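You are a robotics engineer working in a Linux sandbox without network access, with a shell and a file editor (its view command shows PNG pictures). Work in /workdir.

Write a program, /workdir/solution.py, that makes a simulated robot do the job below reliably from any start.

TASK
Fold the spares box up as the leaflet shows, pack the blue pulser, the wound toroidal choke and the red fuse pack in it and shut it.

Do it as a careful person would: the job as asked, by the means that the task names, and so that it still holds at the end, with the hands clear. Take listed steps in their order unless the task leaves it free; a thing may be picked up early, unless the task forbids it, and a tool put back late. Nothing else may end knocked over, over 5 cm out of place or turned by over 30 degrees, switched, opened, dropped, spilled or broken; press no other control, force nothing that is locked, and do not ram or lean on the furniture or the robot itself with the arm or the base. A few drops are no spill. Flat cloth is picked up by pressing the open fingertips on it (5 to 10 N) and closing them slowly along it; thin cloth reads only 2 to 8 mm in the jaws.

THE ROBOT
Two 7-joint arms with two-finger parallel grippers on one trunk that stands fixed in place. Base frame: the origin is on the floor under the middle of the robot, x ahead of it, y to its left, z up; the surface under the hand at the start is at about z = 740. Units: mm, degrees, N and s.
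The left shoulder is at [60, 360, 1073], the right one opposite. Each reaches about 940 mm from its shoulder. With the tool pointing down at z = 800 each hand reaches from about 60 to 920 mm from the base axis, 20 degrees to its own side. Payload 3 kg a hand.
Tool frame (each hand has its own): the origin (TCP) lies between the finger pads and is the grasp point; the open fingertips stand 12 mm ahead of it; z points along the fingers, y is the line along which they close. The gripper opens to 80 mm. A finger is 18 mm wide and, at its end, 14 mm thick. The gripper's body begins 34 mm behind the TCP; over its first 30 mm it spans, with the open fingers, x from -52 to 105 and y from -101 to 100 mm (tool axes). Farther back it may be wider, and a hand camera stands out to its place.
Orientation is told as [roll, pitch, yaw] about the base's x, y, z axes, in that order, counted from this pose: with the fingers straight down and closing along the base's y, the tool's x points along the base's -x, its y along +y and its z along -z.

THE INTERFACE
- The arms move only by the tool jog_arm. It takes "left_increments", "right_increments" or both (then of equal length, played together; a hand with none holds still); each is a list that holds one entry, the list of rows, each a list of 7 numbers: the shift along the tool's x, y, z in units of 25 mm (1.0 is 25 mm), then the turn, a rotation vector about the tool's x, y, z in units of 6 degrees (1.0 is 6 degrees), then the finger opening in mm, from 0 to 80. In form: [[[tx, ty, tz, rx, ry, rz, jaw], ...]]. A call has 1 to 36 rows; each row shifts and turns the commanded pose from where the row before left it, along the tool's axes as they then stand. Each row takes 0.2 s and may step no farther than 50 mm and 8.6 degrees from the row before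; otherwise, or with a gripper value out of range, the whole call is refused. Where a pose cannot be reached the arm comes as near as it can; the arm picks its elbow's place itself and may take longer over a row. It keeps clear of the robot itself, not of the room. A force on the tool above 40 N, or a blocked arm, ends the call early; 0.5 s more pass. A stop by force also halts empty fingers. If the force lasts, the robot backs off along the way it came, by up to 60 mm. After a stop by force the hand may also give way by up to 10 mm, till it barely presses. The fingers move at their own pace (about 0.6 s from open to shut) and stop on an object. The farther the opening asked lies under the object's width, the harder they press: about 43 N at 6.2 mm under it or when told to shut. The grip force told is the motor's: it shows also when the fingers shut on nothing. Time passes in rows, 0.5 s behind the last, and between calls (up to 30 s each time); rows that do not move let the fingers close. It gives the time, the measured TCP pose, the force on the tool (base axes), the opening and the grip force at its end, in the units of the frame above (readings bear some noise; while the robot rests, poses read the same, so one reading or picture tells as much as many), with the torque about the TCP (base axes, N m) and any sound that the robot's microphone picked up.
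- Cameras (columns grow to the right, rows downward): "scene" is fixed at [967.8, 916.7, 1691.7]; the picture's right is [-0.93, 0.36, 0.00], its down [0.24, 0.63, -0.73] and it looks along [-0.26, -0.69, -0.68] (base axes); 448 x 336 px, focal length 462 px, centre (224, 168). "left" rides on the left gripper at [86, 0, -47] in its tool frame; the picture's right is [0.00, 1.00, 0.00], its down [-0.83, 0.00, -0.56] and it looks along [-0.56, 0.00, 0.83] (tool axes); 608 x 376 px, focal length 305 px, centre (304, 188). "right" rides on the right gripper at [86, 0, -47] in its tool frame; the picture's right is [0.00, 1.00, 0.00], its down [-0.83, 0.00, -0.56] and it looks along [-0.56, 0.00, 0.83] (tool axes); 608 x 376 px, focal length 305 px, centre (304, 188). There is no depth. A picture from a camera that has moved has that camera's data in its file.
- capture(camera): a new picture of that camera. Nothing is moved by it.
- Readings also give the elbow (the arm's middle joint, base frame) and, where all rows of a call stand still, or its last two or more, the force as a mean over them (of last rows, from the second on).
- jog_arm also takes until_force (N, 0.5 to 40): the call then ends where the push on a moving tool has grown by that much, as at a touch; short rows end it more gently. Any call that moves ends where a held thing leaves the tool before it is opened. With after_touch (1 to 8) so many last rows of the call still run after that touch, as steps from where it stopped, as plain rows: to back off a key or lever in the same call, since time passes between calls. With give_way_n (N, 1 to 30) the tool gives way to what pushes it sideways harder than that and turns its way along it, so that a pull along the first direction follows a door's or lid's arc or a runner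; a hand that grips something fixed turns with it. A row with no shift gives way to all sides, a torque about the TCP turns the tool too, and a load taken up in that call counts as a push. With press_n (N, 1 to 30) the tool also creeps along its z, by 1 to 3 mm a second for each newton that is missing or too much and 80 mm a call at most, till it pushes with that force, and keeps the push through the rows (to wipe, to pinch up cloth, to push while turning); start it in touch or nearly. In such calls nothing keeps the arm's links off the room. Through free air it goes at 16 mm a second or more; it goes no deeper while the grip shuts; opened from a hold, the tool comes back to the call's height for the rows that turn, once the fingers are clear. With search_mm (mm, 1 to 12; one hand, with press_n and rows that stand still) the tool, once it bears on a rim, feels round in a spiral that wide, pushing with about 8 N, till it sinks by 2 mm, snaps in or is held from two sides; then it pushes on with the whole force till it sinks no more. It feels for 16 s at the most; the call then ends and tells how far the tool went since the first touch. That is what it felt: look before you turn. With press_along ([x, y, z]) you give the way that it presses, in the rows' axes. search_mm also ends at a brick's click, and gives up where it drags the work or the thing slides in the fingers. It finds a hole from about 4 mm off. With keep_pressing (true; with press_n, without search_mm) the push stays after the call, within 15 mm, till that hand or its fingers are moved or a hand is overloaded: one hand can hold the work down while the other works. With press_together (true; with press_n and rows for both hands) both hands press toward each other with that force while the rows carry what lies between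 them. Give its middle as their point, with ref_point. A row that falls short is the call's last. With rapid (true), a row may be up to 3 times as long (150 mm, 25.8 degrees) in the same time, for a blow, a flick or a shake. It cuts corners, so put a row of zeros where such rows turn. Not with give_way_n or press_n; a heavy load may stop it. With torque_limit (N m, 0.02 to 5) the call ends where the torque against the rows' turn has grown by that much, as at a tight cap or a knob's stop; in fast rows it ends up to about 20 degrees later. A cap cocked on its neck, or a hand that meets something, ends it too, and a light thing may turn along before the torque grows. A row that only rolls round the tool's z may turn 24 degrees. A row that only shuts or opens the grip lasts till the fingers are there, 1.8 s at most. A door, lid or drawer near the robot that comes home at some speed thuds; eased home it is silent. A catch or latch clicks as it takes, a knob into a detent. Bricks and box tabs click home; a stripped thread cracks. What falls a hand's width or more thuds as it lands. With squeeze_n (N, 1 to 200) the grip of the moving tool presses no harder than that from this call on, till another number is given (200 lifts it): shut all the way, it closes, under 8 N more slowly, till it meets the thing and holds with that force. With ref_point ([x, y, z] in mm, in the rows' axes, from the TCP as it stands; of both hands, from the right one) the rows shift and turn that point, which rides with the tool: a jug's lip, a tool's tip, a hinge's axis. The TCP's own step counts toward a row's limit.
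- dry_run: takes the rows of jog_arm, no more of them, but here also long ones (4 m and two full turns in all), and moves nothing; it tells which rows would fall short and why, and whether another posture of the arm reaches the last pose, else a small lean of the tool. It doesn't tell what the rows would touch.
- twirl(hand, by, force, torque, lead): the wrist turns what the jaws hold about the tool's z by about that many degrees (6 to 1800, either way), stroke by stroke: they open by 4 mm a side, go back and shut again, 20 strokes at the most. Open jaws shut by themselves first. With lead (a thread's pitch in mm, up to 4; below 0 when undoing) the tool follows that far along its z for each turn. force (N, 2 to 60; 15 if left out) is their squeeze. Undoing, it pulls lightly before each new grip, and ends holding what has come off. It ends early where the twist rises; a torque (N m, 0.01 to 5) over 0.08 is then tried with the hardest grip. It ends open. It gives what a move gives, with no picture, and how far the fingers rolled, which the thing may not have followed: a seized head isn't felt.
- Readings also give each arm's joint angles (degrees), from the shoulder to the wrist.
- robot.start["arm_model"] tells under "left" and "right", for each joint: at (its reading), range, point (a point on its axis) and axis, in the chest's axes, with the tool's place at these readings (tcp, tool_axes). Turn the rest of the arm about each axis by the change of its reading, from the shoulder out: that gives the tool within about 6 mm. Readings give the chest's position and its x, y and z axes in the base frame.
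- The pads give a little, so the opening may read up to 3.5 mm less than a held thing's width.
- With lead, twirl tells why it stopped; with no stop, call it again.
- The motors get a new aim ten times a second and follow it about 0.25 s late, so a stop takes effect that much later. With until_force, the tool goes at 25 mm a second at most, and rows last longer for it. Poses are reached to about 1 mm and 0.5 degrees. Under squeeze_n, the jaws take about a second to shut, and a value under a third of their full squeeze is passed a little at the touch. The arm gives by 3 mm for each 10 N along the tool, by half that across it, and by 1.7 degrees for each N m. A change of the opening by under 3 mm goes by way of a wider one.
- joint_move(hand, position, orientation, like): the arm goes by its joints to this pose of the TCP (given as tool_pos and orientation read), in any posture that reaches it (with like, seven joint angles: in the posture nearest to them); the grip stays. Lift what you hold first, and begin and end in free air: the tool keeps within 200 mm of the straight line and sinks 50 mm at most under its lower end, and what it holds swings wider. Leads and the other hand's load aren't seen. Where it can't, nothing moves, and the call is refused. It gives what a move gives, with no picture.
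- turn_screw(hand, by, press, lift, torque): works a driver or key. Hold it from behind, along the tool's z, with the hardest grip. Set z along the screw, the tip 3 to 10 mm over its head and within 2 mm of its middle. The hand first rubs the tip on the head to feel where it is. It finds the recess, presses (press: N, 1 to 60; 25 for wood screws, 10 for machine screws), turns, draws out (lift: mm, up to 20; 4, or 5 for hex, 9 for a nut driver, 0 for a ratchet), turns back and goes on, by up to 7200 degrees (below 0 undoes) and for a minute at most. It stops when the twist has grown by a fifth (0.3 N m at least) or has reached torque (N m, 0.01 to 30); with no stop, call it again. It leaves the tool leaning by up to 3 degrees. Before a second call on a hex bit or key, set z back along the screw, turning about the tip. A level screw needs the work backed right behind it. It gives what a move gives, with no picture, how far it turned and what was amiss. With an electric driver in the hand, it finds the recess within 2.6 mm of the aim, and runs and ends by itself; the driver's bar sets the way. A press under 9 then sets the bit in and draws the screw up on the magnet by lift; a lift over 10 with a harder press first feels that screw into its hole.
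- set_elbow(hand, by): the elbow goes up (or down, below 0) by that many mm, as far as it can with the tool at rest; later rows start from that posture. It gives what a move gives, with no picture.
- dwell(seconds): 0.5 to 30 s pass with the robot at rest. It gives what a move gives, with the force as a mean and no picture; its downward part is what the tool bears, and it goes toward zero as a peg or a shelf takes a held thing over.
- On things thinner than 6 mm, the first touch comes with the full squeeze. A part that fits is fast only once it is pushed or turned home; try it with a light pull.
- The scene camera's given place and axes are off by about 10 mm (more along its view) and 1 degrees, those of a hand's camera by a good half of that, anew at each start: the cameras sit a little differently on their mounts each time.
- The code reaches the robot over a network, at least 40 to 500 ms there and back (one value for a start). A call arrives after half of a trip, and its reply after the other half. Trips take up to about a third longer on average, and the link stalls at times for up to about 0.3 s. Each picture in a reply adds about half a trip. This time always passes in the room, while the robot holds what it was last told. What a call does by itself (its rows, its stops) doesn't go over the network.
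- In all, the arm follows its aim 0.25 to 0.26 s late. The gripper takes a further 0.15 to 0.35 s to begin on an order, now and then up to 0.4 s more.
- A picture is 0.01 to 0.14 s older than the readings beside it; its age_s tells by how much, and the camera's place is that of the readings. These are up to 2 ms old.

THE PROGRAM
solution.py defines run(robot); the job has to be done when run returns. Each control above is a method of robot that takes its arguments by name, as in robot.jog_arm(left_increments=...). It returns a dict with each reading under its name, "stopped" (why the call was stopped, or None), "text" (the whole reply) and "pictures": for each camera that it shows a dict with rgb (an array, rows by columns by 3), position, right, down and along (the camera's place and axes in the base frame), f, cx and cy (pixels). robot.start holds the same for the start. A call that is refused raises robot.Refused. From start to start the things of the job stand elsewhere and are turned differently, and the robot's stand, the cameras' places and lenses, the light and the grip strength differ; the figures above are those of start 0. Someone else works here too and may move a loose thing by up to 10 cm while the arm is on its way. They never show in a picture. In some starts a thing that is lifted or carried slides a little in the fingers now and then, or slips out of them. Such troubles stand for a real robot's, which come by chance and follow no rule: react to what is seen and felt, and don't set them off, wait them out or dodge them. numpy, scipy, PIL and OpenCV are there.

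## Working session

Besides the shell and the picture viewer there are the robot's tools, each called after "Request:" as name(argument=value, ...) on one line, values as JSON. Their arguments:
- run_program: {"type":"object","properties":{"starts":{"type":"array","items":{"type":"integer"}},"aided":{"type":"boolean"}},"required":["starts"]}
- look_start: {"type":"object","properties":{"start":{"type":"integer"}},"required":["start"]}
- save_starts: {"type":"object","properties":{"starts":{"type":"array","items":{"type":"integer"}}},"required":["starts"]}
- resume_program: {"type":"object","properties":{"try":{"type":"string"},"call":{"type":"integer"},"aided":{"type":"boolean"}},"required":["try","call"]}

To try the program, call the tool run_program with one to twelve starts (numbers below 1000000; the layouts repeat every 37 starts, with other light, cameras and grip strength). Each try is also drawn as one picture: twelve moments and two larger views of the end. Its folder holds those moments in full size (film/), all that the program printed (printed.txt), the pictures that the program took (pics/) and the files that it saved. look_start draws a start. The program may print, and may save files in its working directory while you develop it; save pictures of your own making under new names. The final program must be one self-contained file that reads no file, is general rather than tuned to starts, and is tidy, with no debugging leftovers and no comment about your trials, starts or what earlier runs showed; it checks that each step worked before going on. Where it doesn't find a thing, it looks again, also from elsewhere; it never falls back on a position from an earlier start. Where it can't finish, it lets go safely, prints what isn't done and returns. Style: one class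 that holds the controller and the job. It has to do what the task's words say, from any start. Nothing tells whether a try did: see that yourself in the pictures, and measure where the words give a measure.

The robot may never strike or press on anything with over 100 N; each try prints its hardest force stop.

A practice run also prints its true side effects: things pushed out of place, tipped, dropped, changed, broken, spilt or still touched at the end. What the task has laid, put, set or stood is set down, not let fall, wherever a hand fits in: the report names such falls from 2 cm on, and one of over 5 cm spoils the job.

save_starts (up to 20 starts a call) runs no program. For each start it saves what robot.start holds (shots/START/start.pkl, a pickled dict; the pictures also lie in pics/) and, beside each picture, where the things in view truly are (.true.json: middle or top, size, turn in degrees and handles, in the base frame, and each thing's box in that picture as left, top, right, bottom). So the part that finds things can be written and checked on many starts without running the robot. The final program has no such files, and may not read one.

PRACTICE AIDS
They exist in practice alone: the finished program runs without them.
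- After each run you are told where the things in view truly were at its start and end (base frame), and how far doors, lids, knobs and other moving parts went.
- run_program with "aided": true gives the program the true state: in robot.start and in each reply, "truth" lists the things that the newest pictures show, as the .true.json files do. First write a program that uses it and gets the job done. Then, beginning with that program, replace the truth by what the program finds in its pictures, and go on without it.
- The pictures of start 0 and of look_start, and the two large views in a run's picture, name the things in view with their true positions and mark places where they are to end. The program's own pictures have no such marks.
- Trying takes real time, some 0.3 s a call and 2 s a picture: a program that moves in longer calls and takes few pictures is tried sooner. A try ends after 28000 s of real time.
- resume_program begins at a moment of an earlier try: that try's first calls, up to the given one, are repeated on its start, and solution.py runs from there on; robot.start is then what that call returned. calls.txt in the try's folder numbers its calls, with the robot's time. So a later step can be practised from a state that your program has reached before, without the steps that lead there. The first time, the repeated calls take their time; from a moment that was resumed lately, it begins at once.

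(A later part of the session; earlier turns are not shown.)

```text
truly, at the start (base frame, mm): spares box middle [665.0, 42.0, 741.0], turned 84.0 degrees; blue pulser middle [840.0, -138.0, 750.0], turned -149.0 degrees; spares box inside top [663.0, 42.0, 743.0], turned 84.0 degrees; wound toroidal choke middle [603.0, -203.0, 750.0], turned 163.0 degrees; red fuse pack middle [482.0, -178.0, 750.0], turned 94.0 degrees; leaflet middle [721.0, -375.0, 873.0], turned 177.0 degrees; spares box right back ear middle [574.0, 158.0, 741.0], turned to 0.0 degrees (shut 90.0, open 0.0); spares box left back ear middle [551.0, -52.0, 741.0], turned to 0.0 degrees (shut 90.0, open 0.0); spares box right side middle [676.0, 147.0, 741.0], turned to -0.0 degrees (shut 90.0, open 0.0); spares box back wall middle [562.0, 53.0, 741.0], turned to -0.0 degrees (shut 90.0, open 0.0); spares box left lid wing middle [451.0, -30.0, 741.0], turned to 0.0 degrees (shut 90.0, open 0.0); spares box right lid wing middle [472.0, 159.0, 741.0], turned to 0.0 degrees (shut 90.0, open 0.0); spares box left side middle [653.0, -63.0, 741.0], turned to -0.0 degrees (shut 90.0, open 0.0); spares box lid middle [465.0, 64.0, 741.0], turned to -0.0 degrees (shut 90.0, open 0.0); spares box right front ear middle [781.0, 135.0, 741.0], turned to -0.0 degrees (shut 90.0, open 0.0); spares box front wall middle [767.0, 30.0, 741.0], turned to -0.0 degrees (shut 90.0, open 0.0)
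truly, at the end (base frame, mm): spares box wall top middle [656.0, 56.0, 790.0], turned to 84.3 degrees (shut 90.0, open 0.0); spares box lid middle [574.0, 67.0, 789.0], turned to 92.7 degrees (shut 90.0, open 0.0); spares box lid flap middle [648.0, 57.0, 770.0], turned to 86.9 degrees (shut 90.0, open 0.0); spares box inner wall middle [653.0, 56.0, 767.0], turned to 94.9 degrees (shut 90.0, open 0.0); spares box front wall middle [660.0, 55.0, 766.0], turned to 89.4 degrees (shut 90.0, open 0.0); spares box back wall middle [502.0, 76.0, 766.0], turned to 87.4 degrees (shut 90.0, open 0.0); spares box left lid wing middle [567.0, -7.0, 771.0], turned to 98.8 degrees (shut 90.0, open 0.0); spares box left side middle [570.0, -15.0, 766.0], turned to 89.4 degrees (shut 90.0, open 0.0); spares box right lid wing middle [587.0, 140.0, 771.0], turned to 98.9 degrees (shut 90.0, open 0.0); spares box right side middle [592.0, 147.0, 766.0], turned to 89.4 degrees (shut 90.0, open 0.0); small toroid middle [972.0, 45.0, 757.0], turned 180.0 degrees; leaflet middle [721.0, -375.0, 873.0], turned 177.0 degrees
truly, parts that move: spares box right back ear turns from 90 (shut) to 0 (open) degrees: 0 at the start, -55.2 to 90 on the way, 89.4 at the end; spares box left back ear turns from 90 (shut) to 0 (open) degrees: 0 at the start, -59.9 to 92.1 on the way, 89.4 at the end; spares box right side turns from 90 (shut) to 0 (open) degrees: -0 at the start, -0 to 153.9 on the way, 89.4 at the end; spares box back wall turns from 90 (shut) to 0 (open) degrees: -0 at the start, -1.4 to 90.5 on the way, 87.4 at the end; spares box left lid wing turns from 90 (shut) to 0 (open) degrees: 0 at the start, 0 to 172 on the way, 98.8 at the end; spares box right lid wing turns from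 90 (shut) to 0 (open) degrees: 0 at the start, -1.4 to 172 on the way, 98.9 at the end; spares box left side turns from 90 (shut) to 0 (open) degrees: -0 at the start, -0 to 155.3 on the way, 89.4 at the end; spares box lid turns from 90 (shut) to 0 (open) degrees: -0 at the start, -0.9 to 92.7 on the way, 92.7 at the end

start 472: the program ran to its end; ended at 442 s after 206 calls; force stops 2, the hardest at 40 N; side effects: none; picture: runs/159_start472/film.png
truly, at the start (base frame, mm): spares box middle [538.0, 7.0, 741.0], turned -75.0 degrees; blue pulser middle [852.0, -108.0, 750.0], turned -98.0 degrees; spares box inside top [539.0, 7.0, 743.0], turned -75.0 degrees; wound toroidal choke middle [317.0, -93.0, 750.0], turned 67.0 degrees; red fuse pack middle [320.0, -167.0, 750.0], turned 87.0 degrees; leaflet middle [582.0, -371.0, 873.0], turned 177.0 degrees; spares box left back ear middle [610.0, 135.0, 741.0], turned to 0.0 degrees (shut 90.0, open 0.0); spares box left side middle [511.0, 109.0, 741.0], turned to 0.0 degrees (shut 90.0, open 0.0); spares box left lid wing middle [711.0, 151.0, 741.0], turned to 0.0 degrees (shut 90.0, open 0.0); spares box back wall middle [637.0, 33.0, 741.0], turned to -0.0 degrees (shut 90.0, open 0.0); spares box left front ear middle [409.0, 82.0, 741.0], turned to -0.0 degrees (shut 90.0, open 0.0); spares box lid middle [732.0, 58.0, 741.0], turned to 0.0 degrees (shut 90.0, open 0.0); spares box front wall middle [438.0, -20.0, 741.0], turned to -0.0 degrees (shut 90.0, open 0.0); spares box right side middle [565.0, -95.0, 741.0], turned to 0.0 degrees (shut 90.0, open 0.0); spares box right front ear middle [463.0, -122.0, 741.0], turned to -0.0 degrees (shut 90.0, open 0.0); spares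 box wall top middle [411.0, -27.0, 741.0], turned to -0.0 degrees (shut 90.0, open 0.0)
truly, at the end (base frame, mm): spares box middle [475.0, -18.0, 742.0], turned -75.0 degrees; blue pulser middle [852.0, -108.0, 750.0], turned -98.0 degrees; spares box inside top [476.0, -17.0, 743.0], turned -75.0 degrees; wound toroidal choke middle [317.0, -93.0, 750.0], turned 67.0 degrees; red fuse pack middle [320.0, -167.0, 750.0], turned 87.0 degrees; spares box wall top middle [401.0, -38.0, 790.0], turned to 85.6 degrees (shut 90.0, open 0.0); spares box inner wall middle [405.0, -37.0, 766.0], turned to 93.5 degrees (shut 90.0, open 0.0); spares box front wall middle [398.0, -39.0, 766.0], turned to 89.4 degrees (shut 90.0, open 0.0); spares box right side middle [497.0, -97.0, 766.0], turned to 89.1 degrees (shut 90.0, open 0.0); spares box left side middle [453.0, 61.0, 766.0], turned to 89.1 degrees (shut 90.0, open 0.0); spares box right back ear middle [563.0, -51.0, 766.0], turned to 89.2 degrees (shut 90.0, open 0.0); spares box left back ear middle [535.0, 56.0, 766.0], turned to 86.9 degrees (shut 90.0, open 0.0); spares box back wall middle [574.0, 10.0, 742.0], turned to -0.1 degrees (shut 90.0, open 0.0); spares box lid middle [669.0, 36.0, 741.0], turned to 0.1 degrees (shut 90.0, open 0.0); spares box right lid wing middle [691.0, -35.0, 760.0], turned to 99.0 degrees (shut 90.0, open 0.0); spares box left lid wing middle [652.0, 108.0, 760.0], turned to 98.6 degrees (shut 90.0, open 0.0)
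truly, parts that move: spares box left back ear turns from 90 (shut) to 0 (open) degrees: 0 at the start, -51.9 to 96.4 on the way, 86.9 at the end; spares box left side turns from 90 (shut) to 0 (open) degrees: 0 at the start, 0 to 153 on the way, 89.1 at the end; spares box left lid wing turns from 90 (shut) to 0 (open) degrees: 0 at the start, 0 to 172 on the way, 98.6 at the end; spares box back wall turns from 90 (shut) to 0 (open) degrees: -0 at the start, -0.7 to 0.1 on the way, -0.1 at the end; spares box left front ear turns from 90 (shut) to 0 (open) degrees: -0 at the start, -51.9 to 90.2 on the way, 89.6 at the end; spares box lid turns from 90 (shut) to 0 (open) degrees: 0 at the start, -0.3 to 0.3 on the way, 0.1 at the end; spares box front wall turns from 90 (shut) to 0 (open) degrees: -0 at the start, -0.3 to 90.7 on the way, 89.4 at the end; spares box right side turns from 90 (shut) to 0 (open) degrees: 0 at the start, 0 to 154.3 on the way, 89.1 at the end
Stopped, since the red fuse pack was not found. Not done: packing the parts, shutting the box.

start 473: the program ran to its end; ended at 664 s after 313 calls; force stops 1, the hardest at 40 N; side effects: none; picture: runs/159_start473/film.png
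truly, at the start (base frame, mm): spares box middle [605.0, 80.0, 741.0], turned -15.0 degrees; blue pulser middle [843.0, 30.0, 750.0], turned -132.0 degrees; spares box inside top [605.0, 82.0, 743.0], turned -15.0 degrees; wound toroidal choke middle [772.0, -35.0, 750.0], turned -105.0 degrees; red fuse pack middle [463.0, -132.0, 750.0], turned -49.0 degrees; spares box lid middle [655.0, 275.0, 741.0], turned to -0.0 degrees (shut 90.0, open 0.0); spares box left lid wing middle [564.0, 302.0, 741.0], turned to 0.0 degrees (shut 90.0, open 0.0); spares box back wall middle [631.0, 180.0, 741.0], turned to -0.0 degrees (shut 90.0, open 0.0); spares box left back ear middle [529.0, 206.0, 741.0], turned to 0.0 degrees (shut 90.0, open 0.0); spares box lid flap middle [679.0, 366.0, 741.0], turned to 0.0 degrees (shut 90.0, open 0.0); spares box right lid wing middle [749.0, 254.0, 741.0], turned to 0.0 degrees (shut 90.0, open 0.0); spares box right back ear middle [733.0, 153.0, 741.0], turned to 0.0 degrees (shut 90.0, open 0.0); spares box left side middle [503.0, 107.0, 741.0], turned to 0.0 degrees (shut 90.0, open 0.0); spares box inner wall middle [565.0, -72.0, 741.0], turned to 0.0 degrees (shut 90.0, open 0.0); spares box right side middle [707.0, 54.0, 741.0], turned to -0.0 degrees (shut 90.0, open 0.0); spares box wall top middle [572.0, -46.0, 741.0], turned to -0.0 degrees (shut 90.0, open 0.0)
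truly, at the end (base frame, mm): spares box wall top middle [540.0, -172.0, 790.0], turned to 85.5 degrees (shut 90.0, open 0.0); spares box lid middle [567.0, -94.0, 789.0], turned to 91.6 degrees (shut 90.0, open 0.0); spares box lid flap middle [543.0, -165.0, 769.0], turned to 88.3 degrees (shut 90.0, open 0.0); spares box inner wall middle [541.0, -168.0, 766.0], turned to 93.7 degrees (shut 90.0, open 0.0); spares box front wall middle [539.0, -175.0, 766.0], turned to 89.4 degrees (shut 90.0, open 0.0); spares box back wall middle [591.0, -25.0, 766.0], turned to 88.7 degrees (shut 90.0, open 0.0); spares box right lid wing middle [636.0, -121.0, 771.0], turned to 98.3 degrees (shut 90.0, open 0.0); spares box right side middle [642.0, -127.0, 766.0], turned to 89.9 degrees (shut 90.0, open 0.0); spares box left lid wing middle [496.0, -73.0, 771.0], turned to 98.5 degrees (shut 90.0, open 0.0); spares box left side middle [487.0, -73.0, 766.0], turned to 89.2 degrees (shut 90.0, open 0.0); leaflet middle [834.0, -202.0, 873.0], turned -138.0 degrees
truly, parts that move: spares box lid turns from 90 (shut) to 0 (open) degrees: -0 at the start, -0.2 to 91.6 on the way, 91.6 at the end; spares box left lid wing turns from 90 (shut) to 0 (open) degrees: 0 at the start, 0 to 172 on the way, 98.5 at the end; spares box back wall turns from 90 (shut) to 0 (open) degrees: -0 at the start, -0.6 to 90.5 on the way, 88.7 at the end; spares box left back ear turns from 90 (shut) to 0 (open) degrees: 0 at the start, -31.5 to 92.5 on the way, 89.5 at the end; spares box lid flap turns from 90 (shut) to 0 (open) degrees: 0 at the start, 0 to 110.4 on the way, 88.3 at the end; spares box right lid wing turns from 90 (shut) to 0 (open) degrees: 0 at the start, 0 to 171.6 on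 the way, 98.3 at the end; spares box right back ear turns from 90 (shut) to 0 (open) degrees: 0 at the start, -41.8 to 92.6 on the way, 89.5 at the end; spares box left side turns from 90 (shut) to 0 (open) degrees: 0 at the start, 0 to 147.8 on the way, 89.2 at the end

start 474: the program ran to its end; ended at 654 s after 303 calls; force stops 1, the hardest at 40 N; side effects: none; picture: runs/159_start474/film.png
truly, at the start (base frame, mm): spares box middle [506.0, 39.0, 741.0], turned -77.0 degrees; blue pulser middle [861.0, 107.0, 750.0], turned 12.0 degrees; spares box inside top [508.0, 40.0, 743.0], turned -77.0 degrees; wound toroidal choke middle [670.0, -108.0, 750.0], turned 26.0 degrees; red fuse pack middle [565.0, -218.0, 750.0], turned 1.0 degrees; spares box right front ear middle [427.0, -87.0, 741.0], turned to -0.0 degrees (shut 90.0, open 0.0); spares box right side middle [529.0, -64.0, 741.0], turned to 0.0 degrees (shut 90.0, open 0.0); spares box right back ear middle [630.0, -41.0, 741.0], turned to 0.0 degrees (shut 90.0, open 0.0); spares box front wall middle [405.0, 16.0, 741.0], turned to -0.0 degrees (shut 90.0, open 0.0); spares box left back ear middle [583.0, 165.0, 741.0], turned to 0.0 degrees (shut 90.0, open 0.0); spares box wall top middle [379.0, 10.0, 741.0], turned to -0.0 degrees (shut 90.0, open 0.0); spares box inner wall middle [352.0, 4.0, 741.0], turned to 0.0 degrees (shut 90.0, open 0.0); spares box left lid wing middle [684.0, 178.0, 741.0], turned to 0.0 degrees (shut 90.0, open 0.0); spares box left side middle [482.0, 142.0, 741.0], turned to -0.0 degrees (shut 90.0, open 0.0); spares box back wall middle [607.0, 62.0, 741.0], turned to -0.0 degrees (shut 90.0, open 0.0); spares box lid middle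 [702.0, 84.0, 741.0], turned to 0.0 degrees (shut 90.0, open 0.0)
truly, at the end (base frame, mm): spares box wall top middle [363.0, -12.0, 790.0], turned to 83.8 degrees (shut 90.0, open 0.0); spares box lid middle [443.0, 11.0, 789.0], turned to 92.7 degrees (shut 90.0, open 0.0); spares box lid flap middle [371.0, -10.0, 770.0], turned to 86.9 degrees (shut 90.0, open 0.0); spares box inner wall middle [367.0, -11.0, 767.0], turned to 95.3 degrees (shut 90.0, open 0.0); spares box front wall middle [360.0, -13.0, 766.0], turned to 89.4 degrees (shut 90.0, open 0.0); spares box back wall middle [513.0, 31.0, 766.0], turned to 87.4 degrees (shut 90.0, open 0.0); spares box right lid wing middle [461.0, -61.0, 771.0], turned to 98.6 degrees (shut 90.0, open 0.0); spares box right side middle [459.0, -70.0, 766.0], turned to 89.5 degrees (shut 90.0, open 0.0); spares box left lid wing middle [419.0, 81.0, 771.0], turned to 98.8 degrees (shut 90.0, open 0.0); spares box left side middle [413.0, 87.0, 766.0], turned to 89.3 degrees (shut 90.0, open 0.0); leaflet middle [918.0, -98.0, 873.0], turned -140.0 degrees
truly, parts that move: spares box right front ear turns from 90 (shut) to 0 (open) degrees: -0 at the start, -60 to 92.8 on the way, 89.6 at the end; spares box right side turns from 90 (shut) to 0 (open) degrees: 0 at the start, 0 to 155.3 on the way, 89.5 at the end; spares box right back ear turns from 90 (shut) to 0 (open) degrees: 0 at the start, -60 to 95.8 on the way, 89.4 at the end; spares box front wall turns from 90 (shut) to 0 (open) degrees: -0 at the start, -0.1 to 90.6 on the way, 89.4 at the end; spares box left back ear turns from 90 (shut) to 0 (open) degrees: 0 at the start, -51.9 to 96.9 on the way, 89.4 at the end; spares box wall top turns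 from 90 (shut) to 0 (open) degrees: -0 at the start, -0 to 87.7 on the way, 83.8 at the end; spares box inner wall turns from 90 (shut) to 0 (open) degrees: 0 at the start, 0 to 129.2 on the way, 95.3 at the end; spares box left lid wing turns from 90 (shut) to 0 (open) degrees: 0 at the start, 0 to 172 on the way, 98.8 at the end

start 475: the program ran to its end; ended at 714 s after 296 calls; force stops 3, the hardest at 40 N; side effects: none; picture: runs/159_start475/film.png
truly, at the start (base frame, mm): spares box middle [417.0, -20.0, 741.0], turned -66.0 degrees; blue pulser middle [828.0, -119.0, 750.0], turned 31.0 degrees; spares box inside top [419.0, -20.0, 743.0], turned -66.0 degrees; wound toroidal choke middle [608.0, -153.0, 750.0], turned -55.0 degrees; red fuse pack middle [461.0, -198.0, 750.0], turned -124.0 degrees; leaflet middle [547.0, -369.0, 873.0], turned -173.0 degrees; spares box lid flap middle [687.0, 99.0, 741.0], turned to 0.0 degrees (shut 90.0, open 0.0); spares box left lid wing middle [566.0, 150.0, 741.0], turned to 0.0 degrees (shut 90.0, open 0.0); spares box lid middle [601.0, 61.0, 741.0], turned to -0.0 degrees (shut 90.0, open 0.0); spares box right front ear middle [364.0, -159.0, 741.0], turned to -0.0 degrees (shut 90.0, open 0.0); spares box right side middle [460.0, -117.0, 741.0], turned to -0.0 degrees (shut 90.0, open 0.0); spares box right lid wing middle [643.0, -25.0, 741.0], turned to 0.0 degrees (shut 90.0, open 0.0); spares box left back ear middle [469.0, 118.0, 741.0], turned to 0.0 degrees (shut 90.0, open 0.0); spares box back wall middle [512.0, 21.0, 741.0], turned to -0.0 degrees (shut 90.0, open 0.0); spares box front wall middle [323.0, -62.0, 741.0], turned to -0.0 degrees (shut 90.0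, open 0.0); spares box wall top middle [298.0, -73.0, 741.0], turned to -0.0 degrees (shut 90.0, open 0.0)
truly, at the end (base frame, mm): spares box wall top middle [364.0, -64.0, 790.0], turned to 84.3 degrees (shut 90.0, open 0.0); spares box lid middle [438.0, -28.0, 788.0], turned to 93.6 degrees (shut 90.0, open 0.0); spares box inner wall middle [367.0, -62.0, 767.0], turned to 94.8 degrees (shut 90.0, open 0.0); spares box lid flap middle [371.0, -60.0, 766.0], turned to 86.2 degrees (shut 90.0, open 0.0); spares box front wall middle [361.0, -65.0, 766.0], turned to 89.4 degrees (shut 90.0, open 0.0); spares box back wall middle [504.0, 4.0, 766.0], turned to 87.9 degrees (shut 90.0, open 0.0); spares box right lid wing middle [468.0, -96.0, 769.0], turned to 99.0 degrees (shut 90.0, open 0.0); spares box right side middle [468.0, -104.0, 766.0], turned to 89.6 degrees (shut 90.0, open 0.0); spares box left lid wing middle [404.0, 38.0, 769.0], turned to 98.8 degrees (shut 90.0, open 0.0); spares box left side middle [397.0, 43.0, 766.0], turned to 89.4 degrees (shut 90.0, open 0.0); leaflet middle [547.0, -369.0, 873.0], turned -173.0 degrees; small toroid middle [922.0, 45.0, 757.0], turned 180.0 degrees
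truly, parts that move: spares box lid flap turns from 90 (shut) to 0 (open) degrees: 0 at the start, 0 to 112.7 on the way, 86.2 at the end; spares box left lid wing turns from 90 (shut) to 0 (open) degrees: 0 at the start, -0.1 to 172 on the way, 98.8 at the end; spares box lid turns from 90 (shut) to 0 (open) degrees: -0 at the start, -0.7 to 93.6 on the way, 93.6 at the end; spares box right front ear turns from 90 (shut) to 0 (open) degrees: -0 at the start, -59.1 to 92.2 on the way, 89.6 at the end; spares box right side turns from 90 (shut) to 0 (open) degrees: -0 at the start, -0 to 155.1 on the way, 89.6 at the end; spares box right lid wing turns from 90 (shut) to 0 (open) degrees: 0 at the start, 0 to 172 on the way, 99 at the end; spares box left back ear turns from 90 (shut) to 0 (open) degrees: 0 at the start, -51.2 to 94.8 on the way, 89.4 at the end; spares box back wall turns from 90 (shut) to 0 (open) degrees: -0 at the start, -0.2 to 90.5 on the way, 87.9 at the end

start 476: the program ran to its end; ended at 643 s after 304 calls; force stops 2, the hardest at 40 N; side effects: none; picture: runs/159_start476/film.png
truly, at the start (base frame, mm): spares box middle [547.0, 2.0, 741.0], turned -16.0 degrees; blue pulser middle [688.0, -129.0, 750.0], turned -130.0 degrees; spares box inside top [547.0, 4.0, 743.0], turned -16.0 degrees; wound toroidal choke middle [795.0, 117.0, 750.0], turned -22.0 degrees; red fuse pack middle [556.0, -258.0, 750.0], turned 1.0 degrees; spares box lid middle [603.0, 196.0, 741.0], turned to -0.0 degrees (shut 90.0, open 0.0); spares box left lid wing middle [512.0, 225.0, 741.0], turned to 0.0 degrees (shut 90.0, open 0.0); spares box back wall middle [576.0, 102.0, 741.0], turned to -0.0 degrees (shut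 90.0, open 0.0); spares box lid flap middle [629.0, 285.0, 741.0], turned to 0.0 degrees (shut 90.0, open 0.0); spares box right lid wing middle [696.0, 172.0, 741.0], turned to 0.0 degrees (shut 90.0, open 0.0); spares box left back ear middle [474.0, 131.0, 741.0], turned to 0.0 degrees (shut 90.0, open 0.0); spares box right back ear middle [677.0, 71.0, 741.0], turned to 0.0 degrees (shut 90.0, open 0.0); spares box inner wall middle [503.0, -149.0, 741.0], turned to 0.0 degrees (shut 90.0, open 0.0); spares box left side middle [445.0, 32.0, 741.0], turned to 0.0 degrees (shut 90.0, open 0.0); spares box wall top middle [510.0, -123.0, 741.0], turned to -0.0 degrees (shut 90.0, open 0.0); spares box right side middle [648.0, -27.0, 741.0], turned to -0.0 degrees (shut 90.0, open 0.0)
truly, at the end (base frame, mm): spares box wall top middle [512.0, -155.0, 790.0], turned to 85.8 degrees (shut 90.0, open 0.0); spares box lid middle [537.0, -77.0, 788.0], turned to 92.9 degrees (shut 90.0, open 0.0); spares box lid flap middle [515.0, -148.0, 767.0], turned to 87.0 degrees (shut 90.0, open 0.0); spares box inner wall middle [513.0, -152.0, 766.0], turned to 93.3 degrees (shut 90.0, open 0.0); spares box front wall middle [511.0, -158.0, 766.0], turned to 89.4 degrees (shut 90.0, open 0.0); spares box back wall middle [560.0, -7.0, 766.0], turned to 88.2 degrees (shut 90.0, open 0.0); spares box right lid wing middle [607.0, -102.0, 770.0], turned to 98.6 degrees (shut 90.0, open 0.0); spares box right side middle [613.0, -108.0, 766.0], turned to 90.1 degrees (shut 90.0, open 0.0); spares box left lid wing middle [466.0, -57.0, 770.0], turned to 98.9 degrees (shut 90.0, open 0.0); spares box left side middle [458.0, -58.0, 766.0], turned to 89.3 degrees (shut 90.0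, open 0.0); leaflet middle [855.0, -193.0, 873.0], turned -135.0 degrees
truly, parts that move: spares box lid turns from 90 (shut) to 0 (open) degrees: -0 at the start, -0.3 to 92.9 on the way, 92.9 at the end; spares box left lid wing turns from 90 (shut) to 0 (open) degrees: 0 at the start, 0 to 172 on the way, 98.9 at the end; spares box back wall turns from 90 (shut) to 0 (open) degrees: -0 at the start, -0.7 to 90.5 on the way, 88.2 at the end; spares box lid flap turns from 90 (shut) to 0 (open) degrees: 0 at the start, 0 to 118.8 on the way, 87 at the end; spares box right lid wing turns from 90 (shut) to 0 (open) degrees: 0 at the start, 0 to 172 on the way, 98.6 at the end; spares box left back ear turns from 90 (shut) to 0 (open) degrees: 0 at the start, -36.9 to 92.8 on the way, 89.5 at the end; spares box right back ear turns from 90 (shut) to 0 (open) degrees: 0 at the start, -56.2 to 92.7 on the way, 89.5 at the end; spares box inner wall turns from 90 (shut) to 0 (open) degrees: 0 at the start, 0 to 128.1 on the way, 93.3 at the end

start 477: the program ran to its end; ended at 650 s after 292 calls; force stops 0; side effects: none; picture: runs/159_start477/film.png
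truly, at the start (base frame, mm): spares box middle [404.0, 2.0, 741.0], turned -67.0 degrees; blue pulser middle [834.0, -155.0, 750.0], turned 126.0 degrees; spares box inside top [405.0, 2.0, 743.0], turned -67.0 degrees; wound toroidal choke middle [612.0, -149.0, 750.0], turned -85.0 degrees; red fuse pack middle [521.0, -192.0, 750.0], turned -15.0 degrees; leaflet middle [648.0, -357.0, 873.0], turned -178.0 degrees; spares box left lid wing middle [554.0, 170.0, 741.0], turned to 0.0 degrees (shut 90.0, open 0.0); spares box left back ear middle [457.0, 139.0, 741.0], turned to 0.0 degrees (shut 90.0, open 0.0); spares box lid middle [589.0, 81.0, 741.0], turned to -0.0 degrees (shut 90.0, open 0.0); spares box back wall middle [499.0, 42.0, 741.0], turned to -0.0 degrees (shut 90.0, open 0.0); spares box lid flap middle [675.0, 117.0, 741.0], turned to 0.0 degrees (shut 90.0, open 0.0); spares box left side middle [362.0, 99.0, 741.0], turned to 0.0 degrees (shut 90.0, open 0.0); spares box right lid wing middle [629.0, -6.0, 741.0], turned to 0.0 degrees (shut 90.0, open 0.0); spares box right back ear middle [540.0, -55.0, 741.0], turned to 0.0 degrees (shut 90.0, open 0.0); spares box right side middle [445.0, -95.0, 741.0], turned to -0.0 degrees (shut 90.0, open 0.0); spares box left front ear middle [266.0, 58.0, 741.0], turned to -0.0 degrees (shut 90.0, open 0.0)
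truly, at the end (base frame, mm): spares box wall top middle [345.0, -45.0, 790.0], turned to 83.6 degrees (shut 90.0, open 0.0); spares box lid middle [418.0, -8.0, 788.0], turned to 92.8 degrees (shut 90.0, open 0.0); spares box lid flap middle [352.0, -42.0, 767.0], turned to 87.1 degrees (shut 90.0, open 0.0); spares box inner wall middle [348.0, -44.0, 767.0], turned to 95.5 degrees (shut 90.0, open 0.0); spares box front wall middle [342.0, -47.0, 766.0], turned to 89.4 degrees (shut 90.0, open 0.0); spares box back wall middle [484.0, 24.0, 766.0], turned to 88.4 degrees (shut 90.0, open 0.0); spares box right lid wing middle [449.0, -76.0, 770.0], turned to 98.2 degrees (shut 90.0, open 0.0); spares box right side middle [449.0, -84.0, 766.0], turned to 90.1 degrees (shut 90.0, open 0.0); spares box left lid wing middle [383.0, 57.0, 770.0], turned to 98.6 degrees (shut 90.0, open 0.0); spares box left side middle [376.0, 62.0, 766.0], turned to 89.4 degrees (shut 90.0, open 0.0); leaflet middle [648.0, -357.0, 873.0], turned -178.0 degrees; small toroid middle [922.0, 45.0, 757.0], turned 180.0 degrees
truly, parts that move: spares box left lid wing turns from 90 (shut) to 0 (open) degrees: 0 at the start, -0.2 to 172 on the way, 98.6 at the end; spares box left back ear turns from 90 (shut) to 0 (open) degrees: 0 at the start, -31.2 to 95.4 on the way, 89.5 at the end; spares box lid turns from 90 (shut) to 0 (open) degrees: -0 at the start, -0.1 to 92.8 on the way, 92.8 at the end; spares box back wall turns from 90 (shut) to 0 (open) degrees: -0 at the start, -0.8 to 90.5 on the way, 88.4 at the end; spares box lid flap turns from 90 (shut) to 0 (open) degrees: 0 at the start, 0 to 116.2 on the way, 87.1 at the end; spares box left side turns from 90 (shut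) to 0 (open) degrees: 0 at the start, 0 to 147.7 on the way, 89.4 at the end; spares box right lid wing turns from 90 (shut) to 0 (open) degrees: 0 at the start, 0 to 171.4 on the way, 98.2 at the end; spares box right back ear turns from 90 (shut) to 0 (open) degrees: 0 at the start, -55.7 to 96.3 on the way, 89.5 at the end

start 478: the program ran to its end; ended at 820 s after 363 calls; force stops 1, the hardest at 40 N; side effects: none; picture: runs/159_start478/film.png
truly, at the start (base frame, mm): spares box middle [578.0, 49.0, 741.0], turned -32.0 degrees; blue pulser middle [728.0, -38.0, 750.0], turned -127.0 degrees; spares box inside top [578.0, 51.0, 743.0], turned -32.0 degrees; wound toroidal choke middle [803.0, 18.0, 750.0], turned 108.0 degrees; red fuse pack middle [538.0, -208.0, 750.0], turned -62.0 degrees; spares box left lid wing middle [607.0, 273.0, 741.0], turned to 0.0 degrees (shut 90.0, open 0.0); spares box lid middle [686.0, 219.0, 741.0], turned to 0.0 degrees (shut 90.0, open 0.0); spares box left back ear middle [544.0, 192.0, 741.0], turned to 0.0 degrees (shut 90.0, open 0.0); spares box lid flap middle [736.0, 298.0, 741.0], turned to 0.0 degrees (shut 90.0, open 0.0); spares box back wall middle [633.0, 136.0, 741.0], turned to -0.0 degrees (shut 90.0, open 0.0); spares box right lid wing middle [768.0, 171.0, 741.0], turned to 0.0 degrees (shut 90.0, open 0.0); spares box left side middle [488.0, 106.0, 741.0], turned to 0.0 degrees (shut 90.0, open 0.0); spares box right back ear middle [722.0, 79.0, 741.0], turned to 0.0 degrees (shut 90.0, open 0.0); leaflet middle [841.0, -227.0, 873.0], turned -135.0 degrees; small toroid middle [832.0, 401.0, 757.0], turned -135.0 degrees; spares box right front ear middle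 [610.0, -96.0, 741.0], turned to -0.0 degrees (shut 90.0, open 0.0)
truly, at the end (base frame, mm): spares box wall top middle [481.0, -121.0, 790.0], turned to 84.9 degrees (shut 90.0, open 0.0); spares box lid middle [526.0, -52.0, 788.0], turned to 92.5 degrees (shut 90.0, open 0.0); spares box lid flap middle [485.0, -114.0, 767.0], turned to 87.5 degrees (shut 90.0, open 0.0); spares box inner wall middle [483.0, -118.0, 766.0], turned to 94.2 degrees (shut 90.0, open 0.0); spares box front wall middle [479.0, -124.0, 766.0], turned to 89.4 degrees (shut 90.0, open 0.0); spares box back wall middle [566.0, 10.0, 766.0], turned to 88.5 degrees (shut 90.0, open 0.0); spares box right lid wing middle [587.0, -94.0, 770.0], turned to 98.9 degrees (shut 90.0, open 0.0); spares box right side middle [591.0, -101.0, 766.0], turned to 89.8 degrees (shut 90.0, open 0.0); spares box left lid wing middle [462.0, -14.0, 770.0], turned to 98.6 degrees (shut 90.0, open 0.0); spares box left side middle [454.0, -13.0, 766.0], turned to 89.3 degrees (shut 90.0, open 0.0); leaflet middle [841.0, -227.0, 873.0], turned -135.0 degrees
truly, parts that move: spares box left lid wing turns from 90 (shut) to 0 (open) degrees: 0 at the start, -0.1 to 172 on the way, 98.6 at the end; spares box lid turns from 90 (shut) to 0 (open) degrees: 0 at the start, -0.6 to 92.5 on the way, 92.5 at the end; spares box left back ear turns from 90 (shut) to 0 (open) degrees: 0 at the start, -38.1 to 98.2 on the way, 89.5 at the end; spares box lid flap turns from 90 (shut) to 0 (open) degrees: 0 at the start, 0 to 114.3 on the way, 87.5 at the end; spares box back wall turns from 90 (shut) to 0 (open) degrees: -0 at the start, -1.1 to 90.5 on the way, 88.5 at the end; spares box right lid wing turns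 from 90 (shut) to 0 (open) degrees: 0 at the start, 0 to 171.7 on the way, 98.9 at the end; spares box left side turns from 90 (shut) to 0 (open) degrees: 0 at the start, 0 to 149.4 on the way, 89.3 at the end; spares box right back ear turns from 90 (shut) to 0 (open) degrees: 0 at the start, -32.6 to 96.3 on the way, 89.6 at the end

start 479: the program ran to its end; ended at 623 s after 253 calls; force stops 2, the hardest at 40 N; side effects: none; picture: runs/159_start479/film.png
truly, at the start (base frame, mm): spares box middle [564.0, -86.0, 741.0], turned 68.0 degrees; blue pulser middle [800.0, -240.0, 750.0], turned -124.0 degrees; spares box inside top [562.0, -85.0, 743.0], turned 68.0 degrees; wound toroidal choke middle [384.0, -225.0, 750.0], turned -16.0 degrees; red fuse pack middle [494.0, -259.0, 750.0], turned 123.0 degrees; leaflet middle [556.0, -417.0, 873.0], turned -176.0 degrees; spares box right side middle [604.0, 12.0, 741.0], turned to 0.0 degrees (shut 90.0, open 0.0); spares box left front ear middle [620.0, -224.0, 741.0], turned to -0.0 degrees (shut 90.0, open 0.0); spares box right front ear middle [701.0, -29.0, 741.0], turned to -0.0 degrees (shut 90.0, open 0.0); spares box right back ear middle [509.0, 51.0, 741.0], turned to 0.0 degrees (shut 90.0, open 0.0); spares box left side middle [523.0, -184.0, 741.0], turned to -0.0 degrees (shut 90.0, open 0.0); spares box front wall middle [659.0, -126.0, 741.0], turned to -0.0 degrees (shut 90.0, open 0.0); spares box wall top middle [685.0, -136.0, 741.0], turned to -0.0 degrees (shut 90.0, open 0.0); spares box inner wall middle [709.0, -146.0, 741.0], turned to 0.0 degrees (shut 90.0, open 0.0); spares box back wall middle [468.0, -47.0, 741.0], turned to -0.0 degrees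 (shut 90.0, open 0.0); spares box right lid wing middle [411.0, 80.0, 741.0], turned to 0.0 degrees (shut 90.0, open 0.0)
truly, at the end (base frame, mm): spares box wall top middle [714.0, -154.0, 790.0], turned to 85.6 degrees (shut 90.0, open 0.0); spares box lid middle [639.0, -118.0, 787.0], turned to 94.4 degrees (shut 90.0, open 0.0); spares box inner wall middle [711.0, -152.0, 766.0], turned to 93.5 degrees (shut 90.0, open 0.0); spares box front wall middle [717.0, -155.0, 766.0], turned to 89.4 degrees (shut 90.0, open 0.0); spares box lid flap middle [707.0, -150.0, 765.0], turned to 85.3 degrees (shut 90.0, open 0.0); spares box back wall middle [574.0, -87.0, 766.0], turned to 87.5 degrees (shut 90.0, open 0.0); spares box left lid wing middle [610.0, -186.0, 769.0], turned to 98.7 degrees (shut 90.0, open 0.0); spares box left side middle [611.0, -195.0, 766.0], turned to 89.9 degrees (shut 90.0, open 0.0); spares box right lid wing middle [674.0, -52.0, 769.0], turned to 99.1 degrees (shut 90.0, open 0.0); spares box right side middle [681.0, -48.0, 766.0], turned to 89.6 degrees (shut 90.0, open 0.0); leaflet middle [556.0, -417.0, 873.0], turned -176.0 degrees; small toroid middle [972.0, -5.0, 757.0], turned 180.0 degrees; strike ring middle [1040.0, -170.0, 755.0], turned 180.0 degrees; ring rest middle [1040.0, -170.0, 745.0], turned 180.0 degrees
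truly, parts that move: spares box right side turns from 90 (shut) to 0 (open) degrees: 0 at the start, 0 to 151 on the way, 89.6 at the end; spares box left front ear turns from 90 (shut) to 0 (open) degrees: -0 at the start, -51 to 90.8 on the way, 89.6 at the end; spares box right front ear turns from 90 (shut) to 0 (open) degrees: -0 at the start, -44.2 to 94.9 on the way, 89.6 at the end; spares box right back ear turns from 90 (shut) to 0 (open) degrees: 0 at the start, -44.2 to 95.1 on the way, 89.5 at the end; spares box left side turns from 90 (shut) to 0 (open) degrees: -0 at the start, -0 to 152.7 on the way, 89.9 at the end; spares box front wall turns from 90 (shut) to 0 (open) degrees: -0 at the start, -0.2 to 90.6 on the way, 89.4 at the end; spares box wall top turns from 90 (shut) to 0 (open) degrees: -0 at the start, -0 to 89.1 on the way, 85.6 at the end; spares box inner wall turns from 90 (shut) to 0 (open) degrees: 0 at the start, 0 to 131.7 on the way, 93.5 at the end
```

```bash
cd /workdir && cat src/c_vision.py
```

```text
    # ------------------------------------------------------------------ seeing the box

    def panel_frames(self, angles):
        """For each panel, the axes and shift that take it from the flat blank to its place in the base frame."""
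        frames = {}
        for name, (parent, point, axis, _) in PANELS.items():
            turn = rotation(axis * angles[name])
            axes, shift = frames[parent] if parent else (self.box_axes, self.origin)
            frames[name] = axes @ turn, axes @ (point - turn @ point) + shift
        return frames

    def outlines(self, angles):
        return {name: PANELS[name][3] @ axes.T + shift for name, (axes, shift) in self.panel_frames(angles).items()}

    def look(self, camera):
        return prepared(camera, self.robot.capture(camera=camera)['pictures'][camera])

    def camera(self, view):
        """A view's eye, axes and focal length, with the corrections found for its camera."""
        fix, axes = self.camera_fix[view['camera']], view['axes']
        return view['position'] + axes @ fix[:3], axes @ rotation(fix[3:6]), view['f'] * (1 + fix[6] / 100)

    def project(self, view, points):
        eye, axes, focal = self.camera(view)
        seen = (points - eye) @ axes
        return focal * seen[..., :2] / np.maximum(seen[..., 2:], 1) + (view['cx'], view['cy'])

    def rays(self, view, pixels):
        eye, axes, focal = self.camera(view)
        return eye, (pixels - (view['cx'], view['cy'])) / focal @ axes[:, :2].T + axes[:, 2]

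    @staticmethod
    def cast(frames, eye, rays):
        """How far each ray goes till it meets the box, and what it meets: BACKDROP, INNER_FACE or OUTER_FACE."""
        depth, face = np.full(len(rays), np.inf), np.full(len(rays), BACKDROP)
        for name, (axes, shift) in frames.items():
            corners = PANELS[name][3] @ axes.T + shift - eye
            walls = np.cross(corners, np.roll(corners, 1, 0))
            inside = np.flatnonzero((walls * np.sign(walls[0] @ corners[1]) @ rays.T > 0).all(0))
            height = corners[0] @ axes[:, 2]
            distance = height / (rays[inside] @ axes[:, 2])
            nearer = distance < depth[inside]
            depth[inside[nearer]], face[inside[nearer]] = distance[nearer], INNER_FACE if height < 0 else OUTER_FACE
        return depth, face

    def estimate(self):
        return np.concatenate([self.origin[:2], [self.yaw, *self.angle.values()], *self.camera_fix.values()])

    def assume(self, estimate):
        self.origin, self.yaw = vec(*estimate[:2], TABLE), estimate[2]
        self.angle = dict(zip(PANELS, estimate[3:]))
        self.camera_fix = dict(zip(CAMERAS, estimate[3 + len(PANELS):].reshape(len(CAMERAS), -1)))

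    def mismatch(self, views):
        """In how many grid points the pictures and the estimate differ about where the card's brown side shows."""
        frames = self.panel_frames(self.angle)
        return sum(abs((self.cast(frames, *self.rays(view, view['grid']))[1] == INNER_FACE) - view['brown']).sum()
                   for view in views)

    def search(self, views, shift, turn, panels, effort):
        """Seeks the box within this shift and turn of its last place, with these panels anywhere in their ranges."""
        start = self.estimate()
        free = [0, 1, 2] + [3 + list(PANELS).index(panel) for panel in panels]
        bounds = np.r_[start[:3, None] + np.outer((shift, shift, turn), (-1, 1)), ANGLE_LIMITS][free]

        def cost(values):
            estimate = start.copy()
            estimate[free] = values
            self.assume(estimate)
            return self.mismatch(views) + 8 * np.sum(abs(values - start[free]) / np.ptp(bounds, axis=1))

        return cost(lowest(cost, bounds, start[free], effort))

    def edge_points(self):
        frames = self.panel_frames(self.angle)
        return np.concatenate([EDGE_SAMPLES[name] @ axes.T + shift for name, (axes, shift) in frames.items()])

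    def edge_offsets(self, view, points, blur):
        """For pairs of points along edges: the normal in the picture, the way to the edge seen, and its weight."""
        pixels = self.project(view, points)
        normals = (pixels[:, 1] - pixels[:, 0])[:, ::-1] * (1, -1)
        normals /= np.linalg.norm(normals, axis=1, keepdims=True) + 1e-9
        steps = np.arange(-2.5 * blur - 1, 2.5 * blur + 1.1, .5)
        lines = pixels[:, :1] + steps[:, None] * normals[:, None]
        light, warmth = (np.gradient(sample(view[key], lines), .5, axis=1) for key in ('light', 'warmth'))
        contrast = np.hypot(light, 1.5 * warmth)
        peaks = (contrast[:, 1:-1] > contrast[:, :-2]) & (contrast[:, 1:-1] >= contrast[:, 2:])
        weights = peaks * ramp(contrast[:, 1:-1], .012, .1) * np.exp(-.5 * (steps[1:-1] / blur) ** 2)
        total = weights.sum(1)
        return normals, weights @ steps[1:-1] / (total + 1e-9), total / (total + .15)

    def in_sight(self, view, points, margin=3):
        pixels, eye = self.project(view, points), self.camera(view)[0]
        framed = ((pixels > margin) & (pixels < vec(*view['light'].shape[::-1]) - margin)).all(1)
        return framed & (self.cast(self.panel_frames(self.angle), eye, points - eye)[0] > .999)

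    def refine(self, views, spread, blurs):
        """Draws the box's edges onto those in the pictures. Returns the misfit and the share of edges found."""
        start, free = self.estimate(), np.flatnonzero(spread)
        for blur in blurs:
            estimate, points = self.estimate(), self.edge_points()
            shown = [self.in_sight(view, points[:, 0]) for view in views]
            found = [self.edge_offsets(view, points, blur) for view in views]
            normals, offsets, weights = map(np.concatenate, zip(*found))

            def across(trial):
                self.assume(trial)
                moved = self.edge_points()[:, 0]
                return (np.concatenate([self.project(view, moved) for view in views]) * normals).sum(1)

            nudged = np.array([across(estimate + .1 * nudge) for nudge in np.eye(len(start))[free]])
            slopes = (nudged - across(estimate)) / .1
            weighted = slopes * weights * np.concatenate(shown) / (2 * blur) ** 2
            stiffness = spread[free] ** -2.
            estimate[free] += np.linalg.solve(weighted @ slopes.T + np.diag(stiffness),
                                              weighted @ offsets + stiffness * (start - estimate)[free])
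            estimate[3:3 + len(PANELS)] = np.clip(estimate[3:3 + len(PANELS)], *ANGLE_LIMITS.T)
            self.assume(estimate)
        close = weights[np.concatenate([seen & (view['camera'] in HANDS) for view, seen in zip(views, shown)])]
        return np.sum(.45 - weights[np.concatenate(shown)]), close.sum() / (len(close) + 5)

    def find_blank(self, views):
        """Seeks the flat blank all over the table. Its two ends can be told apart once the cameras are set right."""
        found = []
        for self.yaw in (0, 90, 180, 270):
            self.origin, self.camera_fix = vec(580, 0, TABLE), {camera: np.zeros(7) for camera in CAMERAS}
            self.search(views, 280, 55, (), 12)
            self.calibrate(views)
            found.append((self.mismatch(views), self.estimate()))
        self.assume(min(found, key=lambda option: option[0])[1])

    def calibrate(self, views):
        spread = np.r_[30, 30, 5, np.zeros(len(PANELS)), np.outer((1, 1, 2), CAMERA_SPREAD).ravel()]
        return self.refine(views, spread, (14, 12, 10, 8, 8, 6, 6, 4, 4, 3, 3, 2, 2, 1.5, 1.5))[1]

    def fit_box(self, views, expected, reaches):
        """Fits the box, within each (shift, turn) of its last place, from how it was and from how it should be now.

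        Returns the share of edges that the best fit finds.
        """
        before, fits = self.estimate(), []
        guesses = [({}, ()), (expected, ()), (expected, expected)] if expected else [({}, ())]
        for (shift, turn), (angles, free) in itertools.product(reaches, guesses):
            self.assume(before)
            self.angle.update(angles)
            self.search(views, shift, turn, free, 20 if free or shift > 10 else 6)
            loose = [12 if name in expected else 5 if abs(angle) > 8 else .5 for name, angle in self.angle.items()]
            spread = np.r_[5, 5, 2, 0, loose[1:], np.zeros(7 * len(CAMERAS))]
            misfit, share = self.refine(views, spread, (9, 7, 5, 5, 4, 3, 3, 2, 2, 1.5))
            fits.append((self.mismatch(views) + misfit, share, self.estimate()))
        _, share, estimate = min(fits, key=lambda fit: fit[0])
        self.assume(estimate)
        return share

    def look_from(self, height, lid_place, tray_place):
        places = {self.lid_hand: lid_place, self.tray_hand: tray_place}
        self.station({hand: dict(place, lx=0, ly=0, jaw=80) for hand, place in places.items()}, height)
        return [self.look(hand) for hand in HANDS]

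    def look_along(self):
        x = self.stagger() + 20
        return self.look_from(HIGH_Z, to(-x, 125, az=90), to(x, -115, az=-90))

    def look_over(self):
        """Pictures along and across the flat blank. The hands come in high, since the leaflet may stand under them."""
        def way_in(x, y, z):
            return to(z=max(z, LEAFLET[:, 2].max() + 30), n=3), to(*vec(x, y) * min(1, 280 / np.hypot(x, y)))

        self.move({hand: way_in(*self.place(hand)[:3]) for hand in HANDS})
        return self.look_along() + self.look_from(150.0, to(-130, 35, az=180), to(90, -35, az=0))

    # ------------------------------------------------------------------ seeing the other things

    def find_leaflet(self, views):
        """Seeks the rim of the leaflet's evenly light face all around the box, first coarsely and then finely."""
        rim, directions = along_outline(LEAFLET, 40)
        inward = np.cross(unit(np.cross(directions[0], -directions[-1])), directions)
        blank_faces = [cv2.morphologyEx(view['light'], cv2.MORPH_CLOSE, np.ones((5, 5))) for view in views]

        def best_place(yaw, places, gap):
            axes, score = rotation((0, 0, yaw)), np.zeros(len(places))
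            bands = [(places[:, None] + rim + inward * step) @ axes.T + self.origin for step in (gap, -gap)]
            for view, light in zip(views, blank_faces):
                inner, outer = (self.project(view, band) for band in bands)
                framed = ((outer > 0) & (outer < light.shape[::-1])).all(2)
                face = sample(light, inner)
                rise, uneven = face - sample(light, outer), np.minimum(abs(face - np.roll(face, 1, 1)), .3)
                edge = np.clip(np.where(rim[:, 2] > 60, abs(rise) / 2, rise) - .04, -.1, .15)
                score += (framed * (edge - .3 * uneven)).sum(1)
            return score.max(), yaw, places[score.argmax()]

        yaw, place = 0, vec(0, 290, 0)
        for turns, (width, depth), gap in ((range(0, 360, 4), (300, 130), 14), (range(-5, 6), (27, 27), 5)):
            places = place + np.mgrid[-width:width:gap, -depth:depth:gap, :1].reshape(3, -1).T
            _, yaw, place = max((best_place(yaw + turn, places, gap) for turn in turns), key=lambda found: found[0])
        self.leaflet = (1.02 * LEAFLET + place - (0, 6, 0)) @ rotation((0, 0, yaw)).T + self.origin

    def blobs(self, view, part, tilt):
        """For each patch of the part's colour and about its size: where it would lie, and its hull."""
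        colour = view['colours'][part]
        shapes = np.uint8(colour | view['black'] if part == CHOKE and tilt != FLAT else colour)
        reach = 3 if view['camera'] == 'scene' else 9
        _, labels = cv2.connectedComponents(cv2.dilate(shapes, np.ones((reach, reach))))
        for label in np.unique(labels[colour]):
            hull = cv2.convexHull(cv2.findNonZero(shapes * (labels == label)))[:, 0]
            eye, ray = self.rays(view, (hull.min(0) + hull.max(0)) / 2)
            depth = (TABLE + 12 - eye[2]) / min(ray[2], -1e-3)
            spot, area = eye + depth * ray, cv2.contourArea(hull) * (depth / view['f']) ** 2
            if np.linalg.norm(spot - self.first_origin) < 600 and 80 < area < 7000:
                yield vec(*spot[:2], TABLE + CARD * self.over_floor(spot)), hull

    def fit_part(self, view, part, tilt, spot, hull):
        """The place and turn at which the part, tilted by this rotation, covers the hull best.

        Both are cast from the eye onto a map of the surface below, where what is hidden doesn't count.
        Returns (share in common, centre, yaw, size).
        """
        size, (eye, rays) = abs(rotation(tilt).round()) @ PARTS[part], self.rays(view, hull)

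        def mapped(sight):
            points = (eye - spot + sight * (spot[2] - eye[2]) / np.minimum(sight[:, 2:], -.05))[:, 1::-1] + 90
            outline = cv2.convexHull(np.int32(16 * points))
            return cv2.fillConvexPoly(np.zeros((180, 180), np.uint8), outline, 1, shift=4) > 0

        def model(values):
            middle, axes = vec(*values[:2], spot[2] + size[2] / 2), rotation((0, 0, values[2])) @ rotation(tilt)
            return mapped(coloured_points(part, tilt, (eye - middle) @ axes) @ axes.T + middle - eye)

        def cost(values):
            covered = model(values)
            common, either = np.count_nonzero(covered & seen), np.count_nonzero(covered & shown | seen)
            hidden, whole = np.count_nonzero(covered & ~shown), np.count_nonzero(covered)
            return .15 * hidden / (whole + 1) - common / (either + 1)

        def around(guess, reach):
            return lowest(cost, guess[:, None] + np.outer(reach, (-1, 1)), guess, 20)

        seen = mapped(rays)
        shown = seen | self.in_sight(view, spot + np.mgrid[-90:90, -90:90, 2:3].reshape(3, -1).T, 0).reshape(seen.shape)
        rough = around(vec(*spot[:2], 0), (24, 24, 110))
        best = min((around(rough + (0, 0, turn), (8, 8, 12)) for turn in (0, 90)), key=cost)
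        centre = vec(*best[:2], spot[2])
        yaw = self.base_yaw(view, centre) if part == CHOKE and tilt == FLAT else best[2]
        return -cost(best) - .45 * np.mean(~shown[model(best)]) - .1 * (view['camera'] == 'scene'), centre, yaw, size

    def base_yaw(self, view, centre):
        """The turn of the choke's square black base."""
        def square(yaw, side):
            return along_outline(rectangle(centre, yaw, (side, side, 0), centre[2] + 2), side / 11.5)[0]

        def contrast(yaw):
            light = sample(view['light'], self.project(view, np.stack([square(yaw, 37), square(yaw, 47)])))
            return np.clip(light[1] - light[0], 0, .8).sum()

        return max(range(0, 90, 2), key=contrast)

    def find_part(self, part, views, least):
        """Takes the part's place from its best picture, if its shape fits that well. It is likeliest to lie flat."""
        def fits(tilts, share):
            tried = (self.fit_part(view, part, tilt, *blob)
                     for view in views for tilt in tilts for blob in self.blobs(view, part, tilt))
            return [fit for fit in tried if fit[0] > share]

        found, needed = fits([FLAT], least), .77 if part == CHOKE else .92
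        if max([least] + [fit[0] for fit in found]) < needed - .07:
            found += fits(TIPPED[part], needed)
        if found:
            self.parts[part] = max(found, key=lambda fit: fit[0])[1:]
        return bool(found)

    def seek(self, part):
        """Looks for a part with all cameras: at once, with the arms drawn back, and from over the box."""
        def draw_back():
            for hand in HANDS:
                self.park(hand)
                self.travel(hand, to(az=self.in_box(vec(0, 0, 0, 180, 0, 0, 0))[3]))

        def over_box():
            self.hover('left', vec(*self.origin[:2], TABLE + self.free_z, 180, 0, 0, 80))

        for move in (self.rise, draw_back, over_box):
            move()
            if self.find_part(part, [self.look(camera) for camera in CAMERAS], .5):
                return
        raise RuntimeError(f'the {part} was not found')

    def locate(self, part, hand):
        if not self.find_part(part, [self.look(hand)], .6):
            self.seek(part)

    def find_all(self):
        """Finds the blank, sets the cameras right by it, and then finds the leaflet and the parts."""
        views = first_views = [prepared(camera, picture) for camera, picture in self.reading['pictures'].items()]
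        for _ in range(3):
            self.find_blank(views)
            self.share_work()
            close_views = self.look_over()
            if self.calibrate(views + close_views) > GOOD_FIT:
                break
            views = [self.look(camera) for camera in CAMERAS]
        else:
            raise RuntimeError('the flat box was not found')
        self.first_origin, self.free_z = self.origin, 130.0
        self.find_leaflet(first_views + close_views)
        for part in PARTS:
            self.find_part(part, views + close_views, .6)

    def survey(self, expected):
        """Finds the box again, farther off too if it has moved, and any part that is plainly in sight."""
        views = [self.look(camera) for camera in (CAMERAS if self.free_z > 150 else HANDS)]
        before, near, far = self.estimate(), (10, 4), (130, 35)
        if self.fit_box(views, expected, [near]) < GOOD_FIT:
            self.assume(before)
            views += [self.look('scene')] + self.look_along()
            if self.fit_box(views, expected, [near, far]) < POOR_FIT:
                raise RuntimeError('the box was not found again')
        for part in PARTS:
            self.find_part(part, views, .86)
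```

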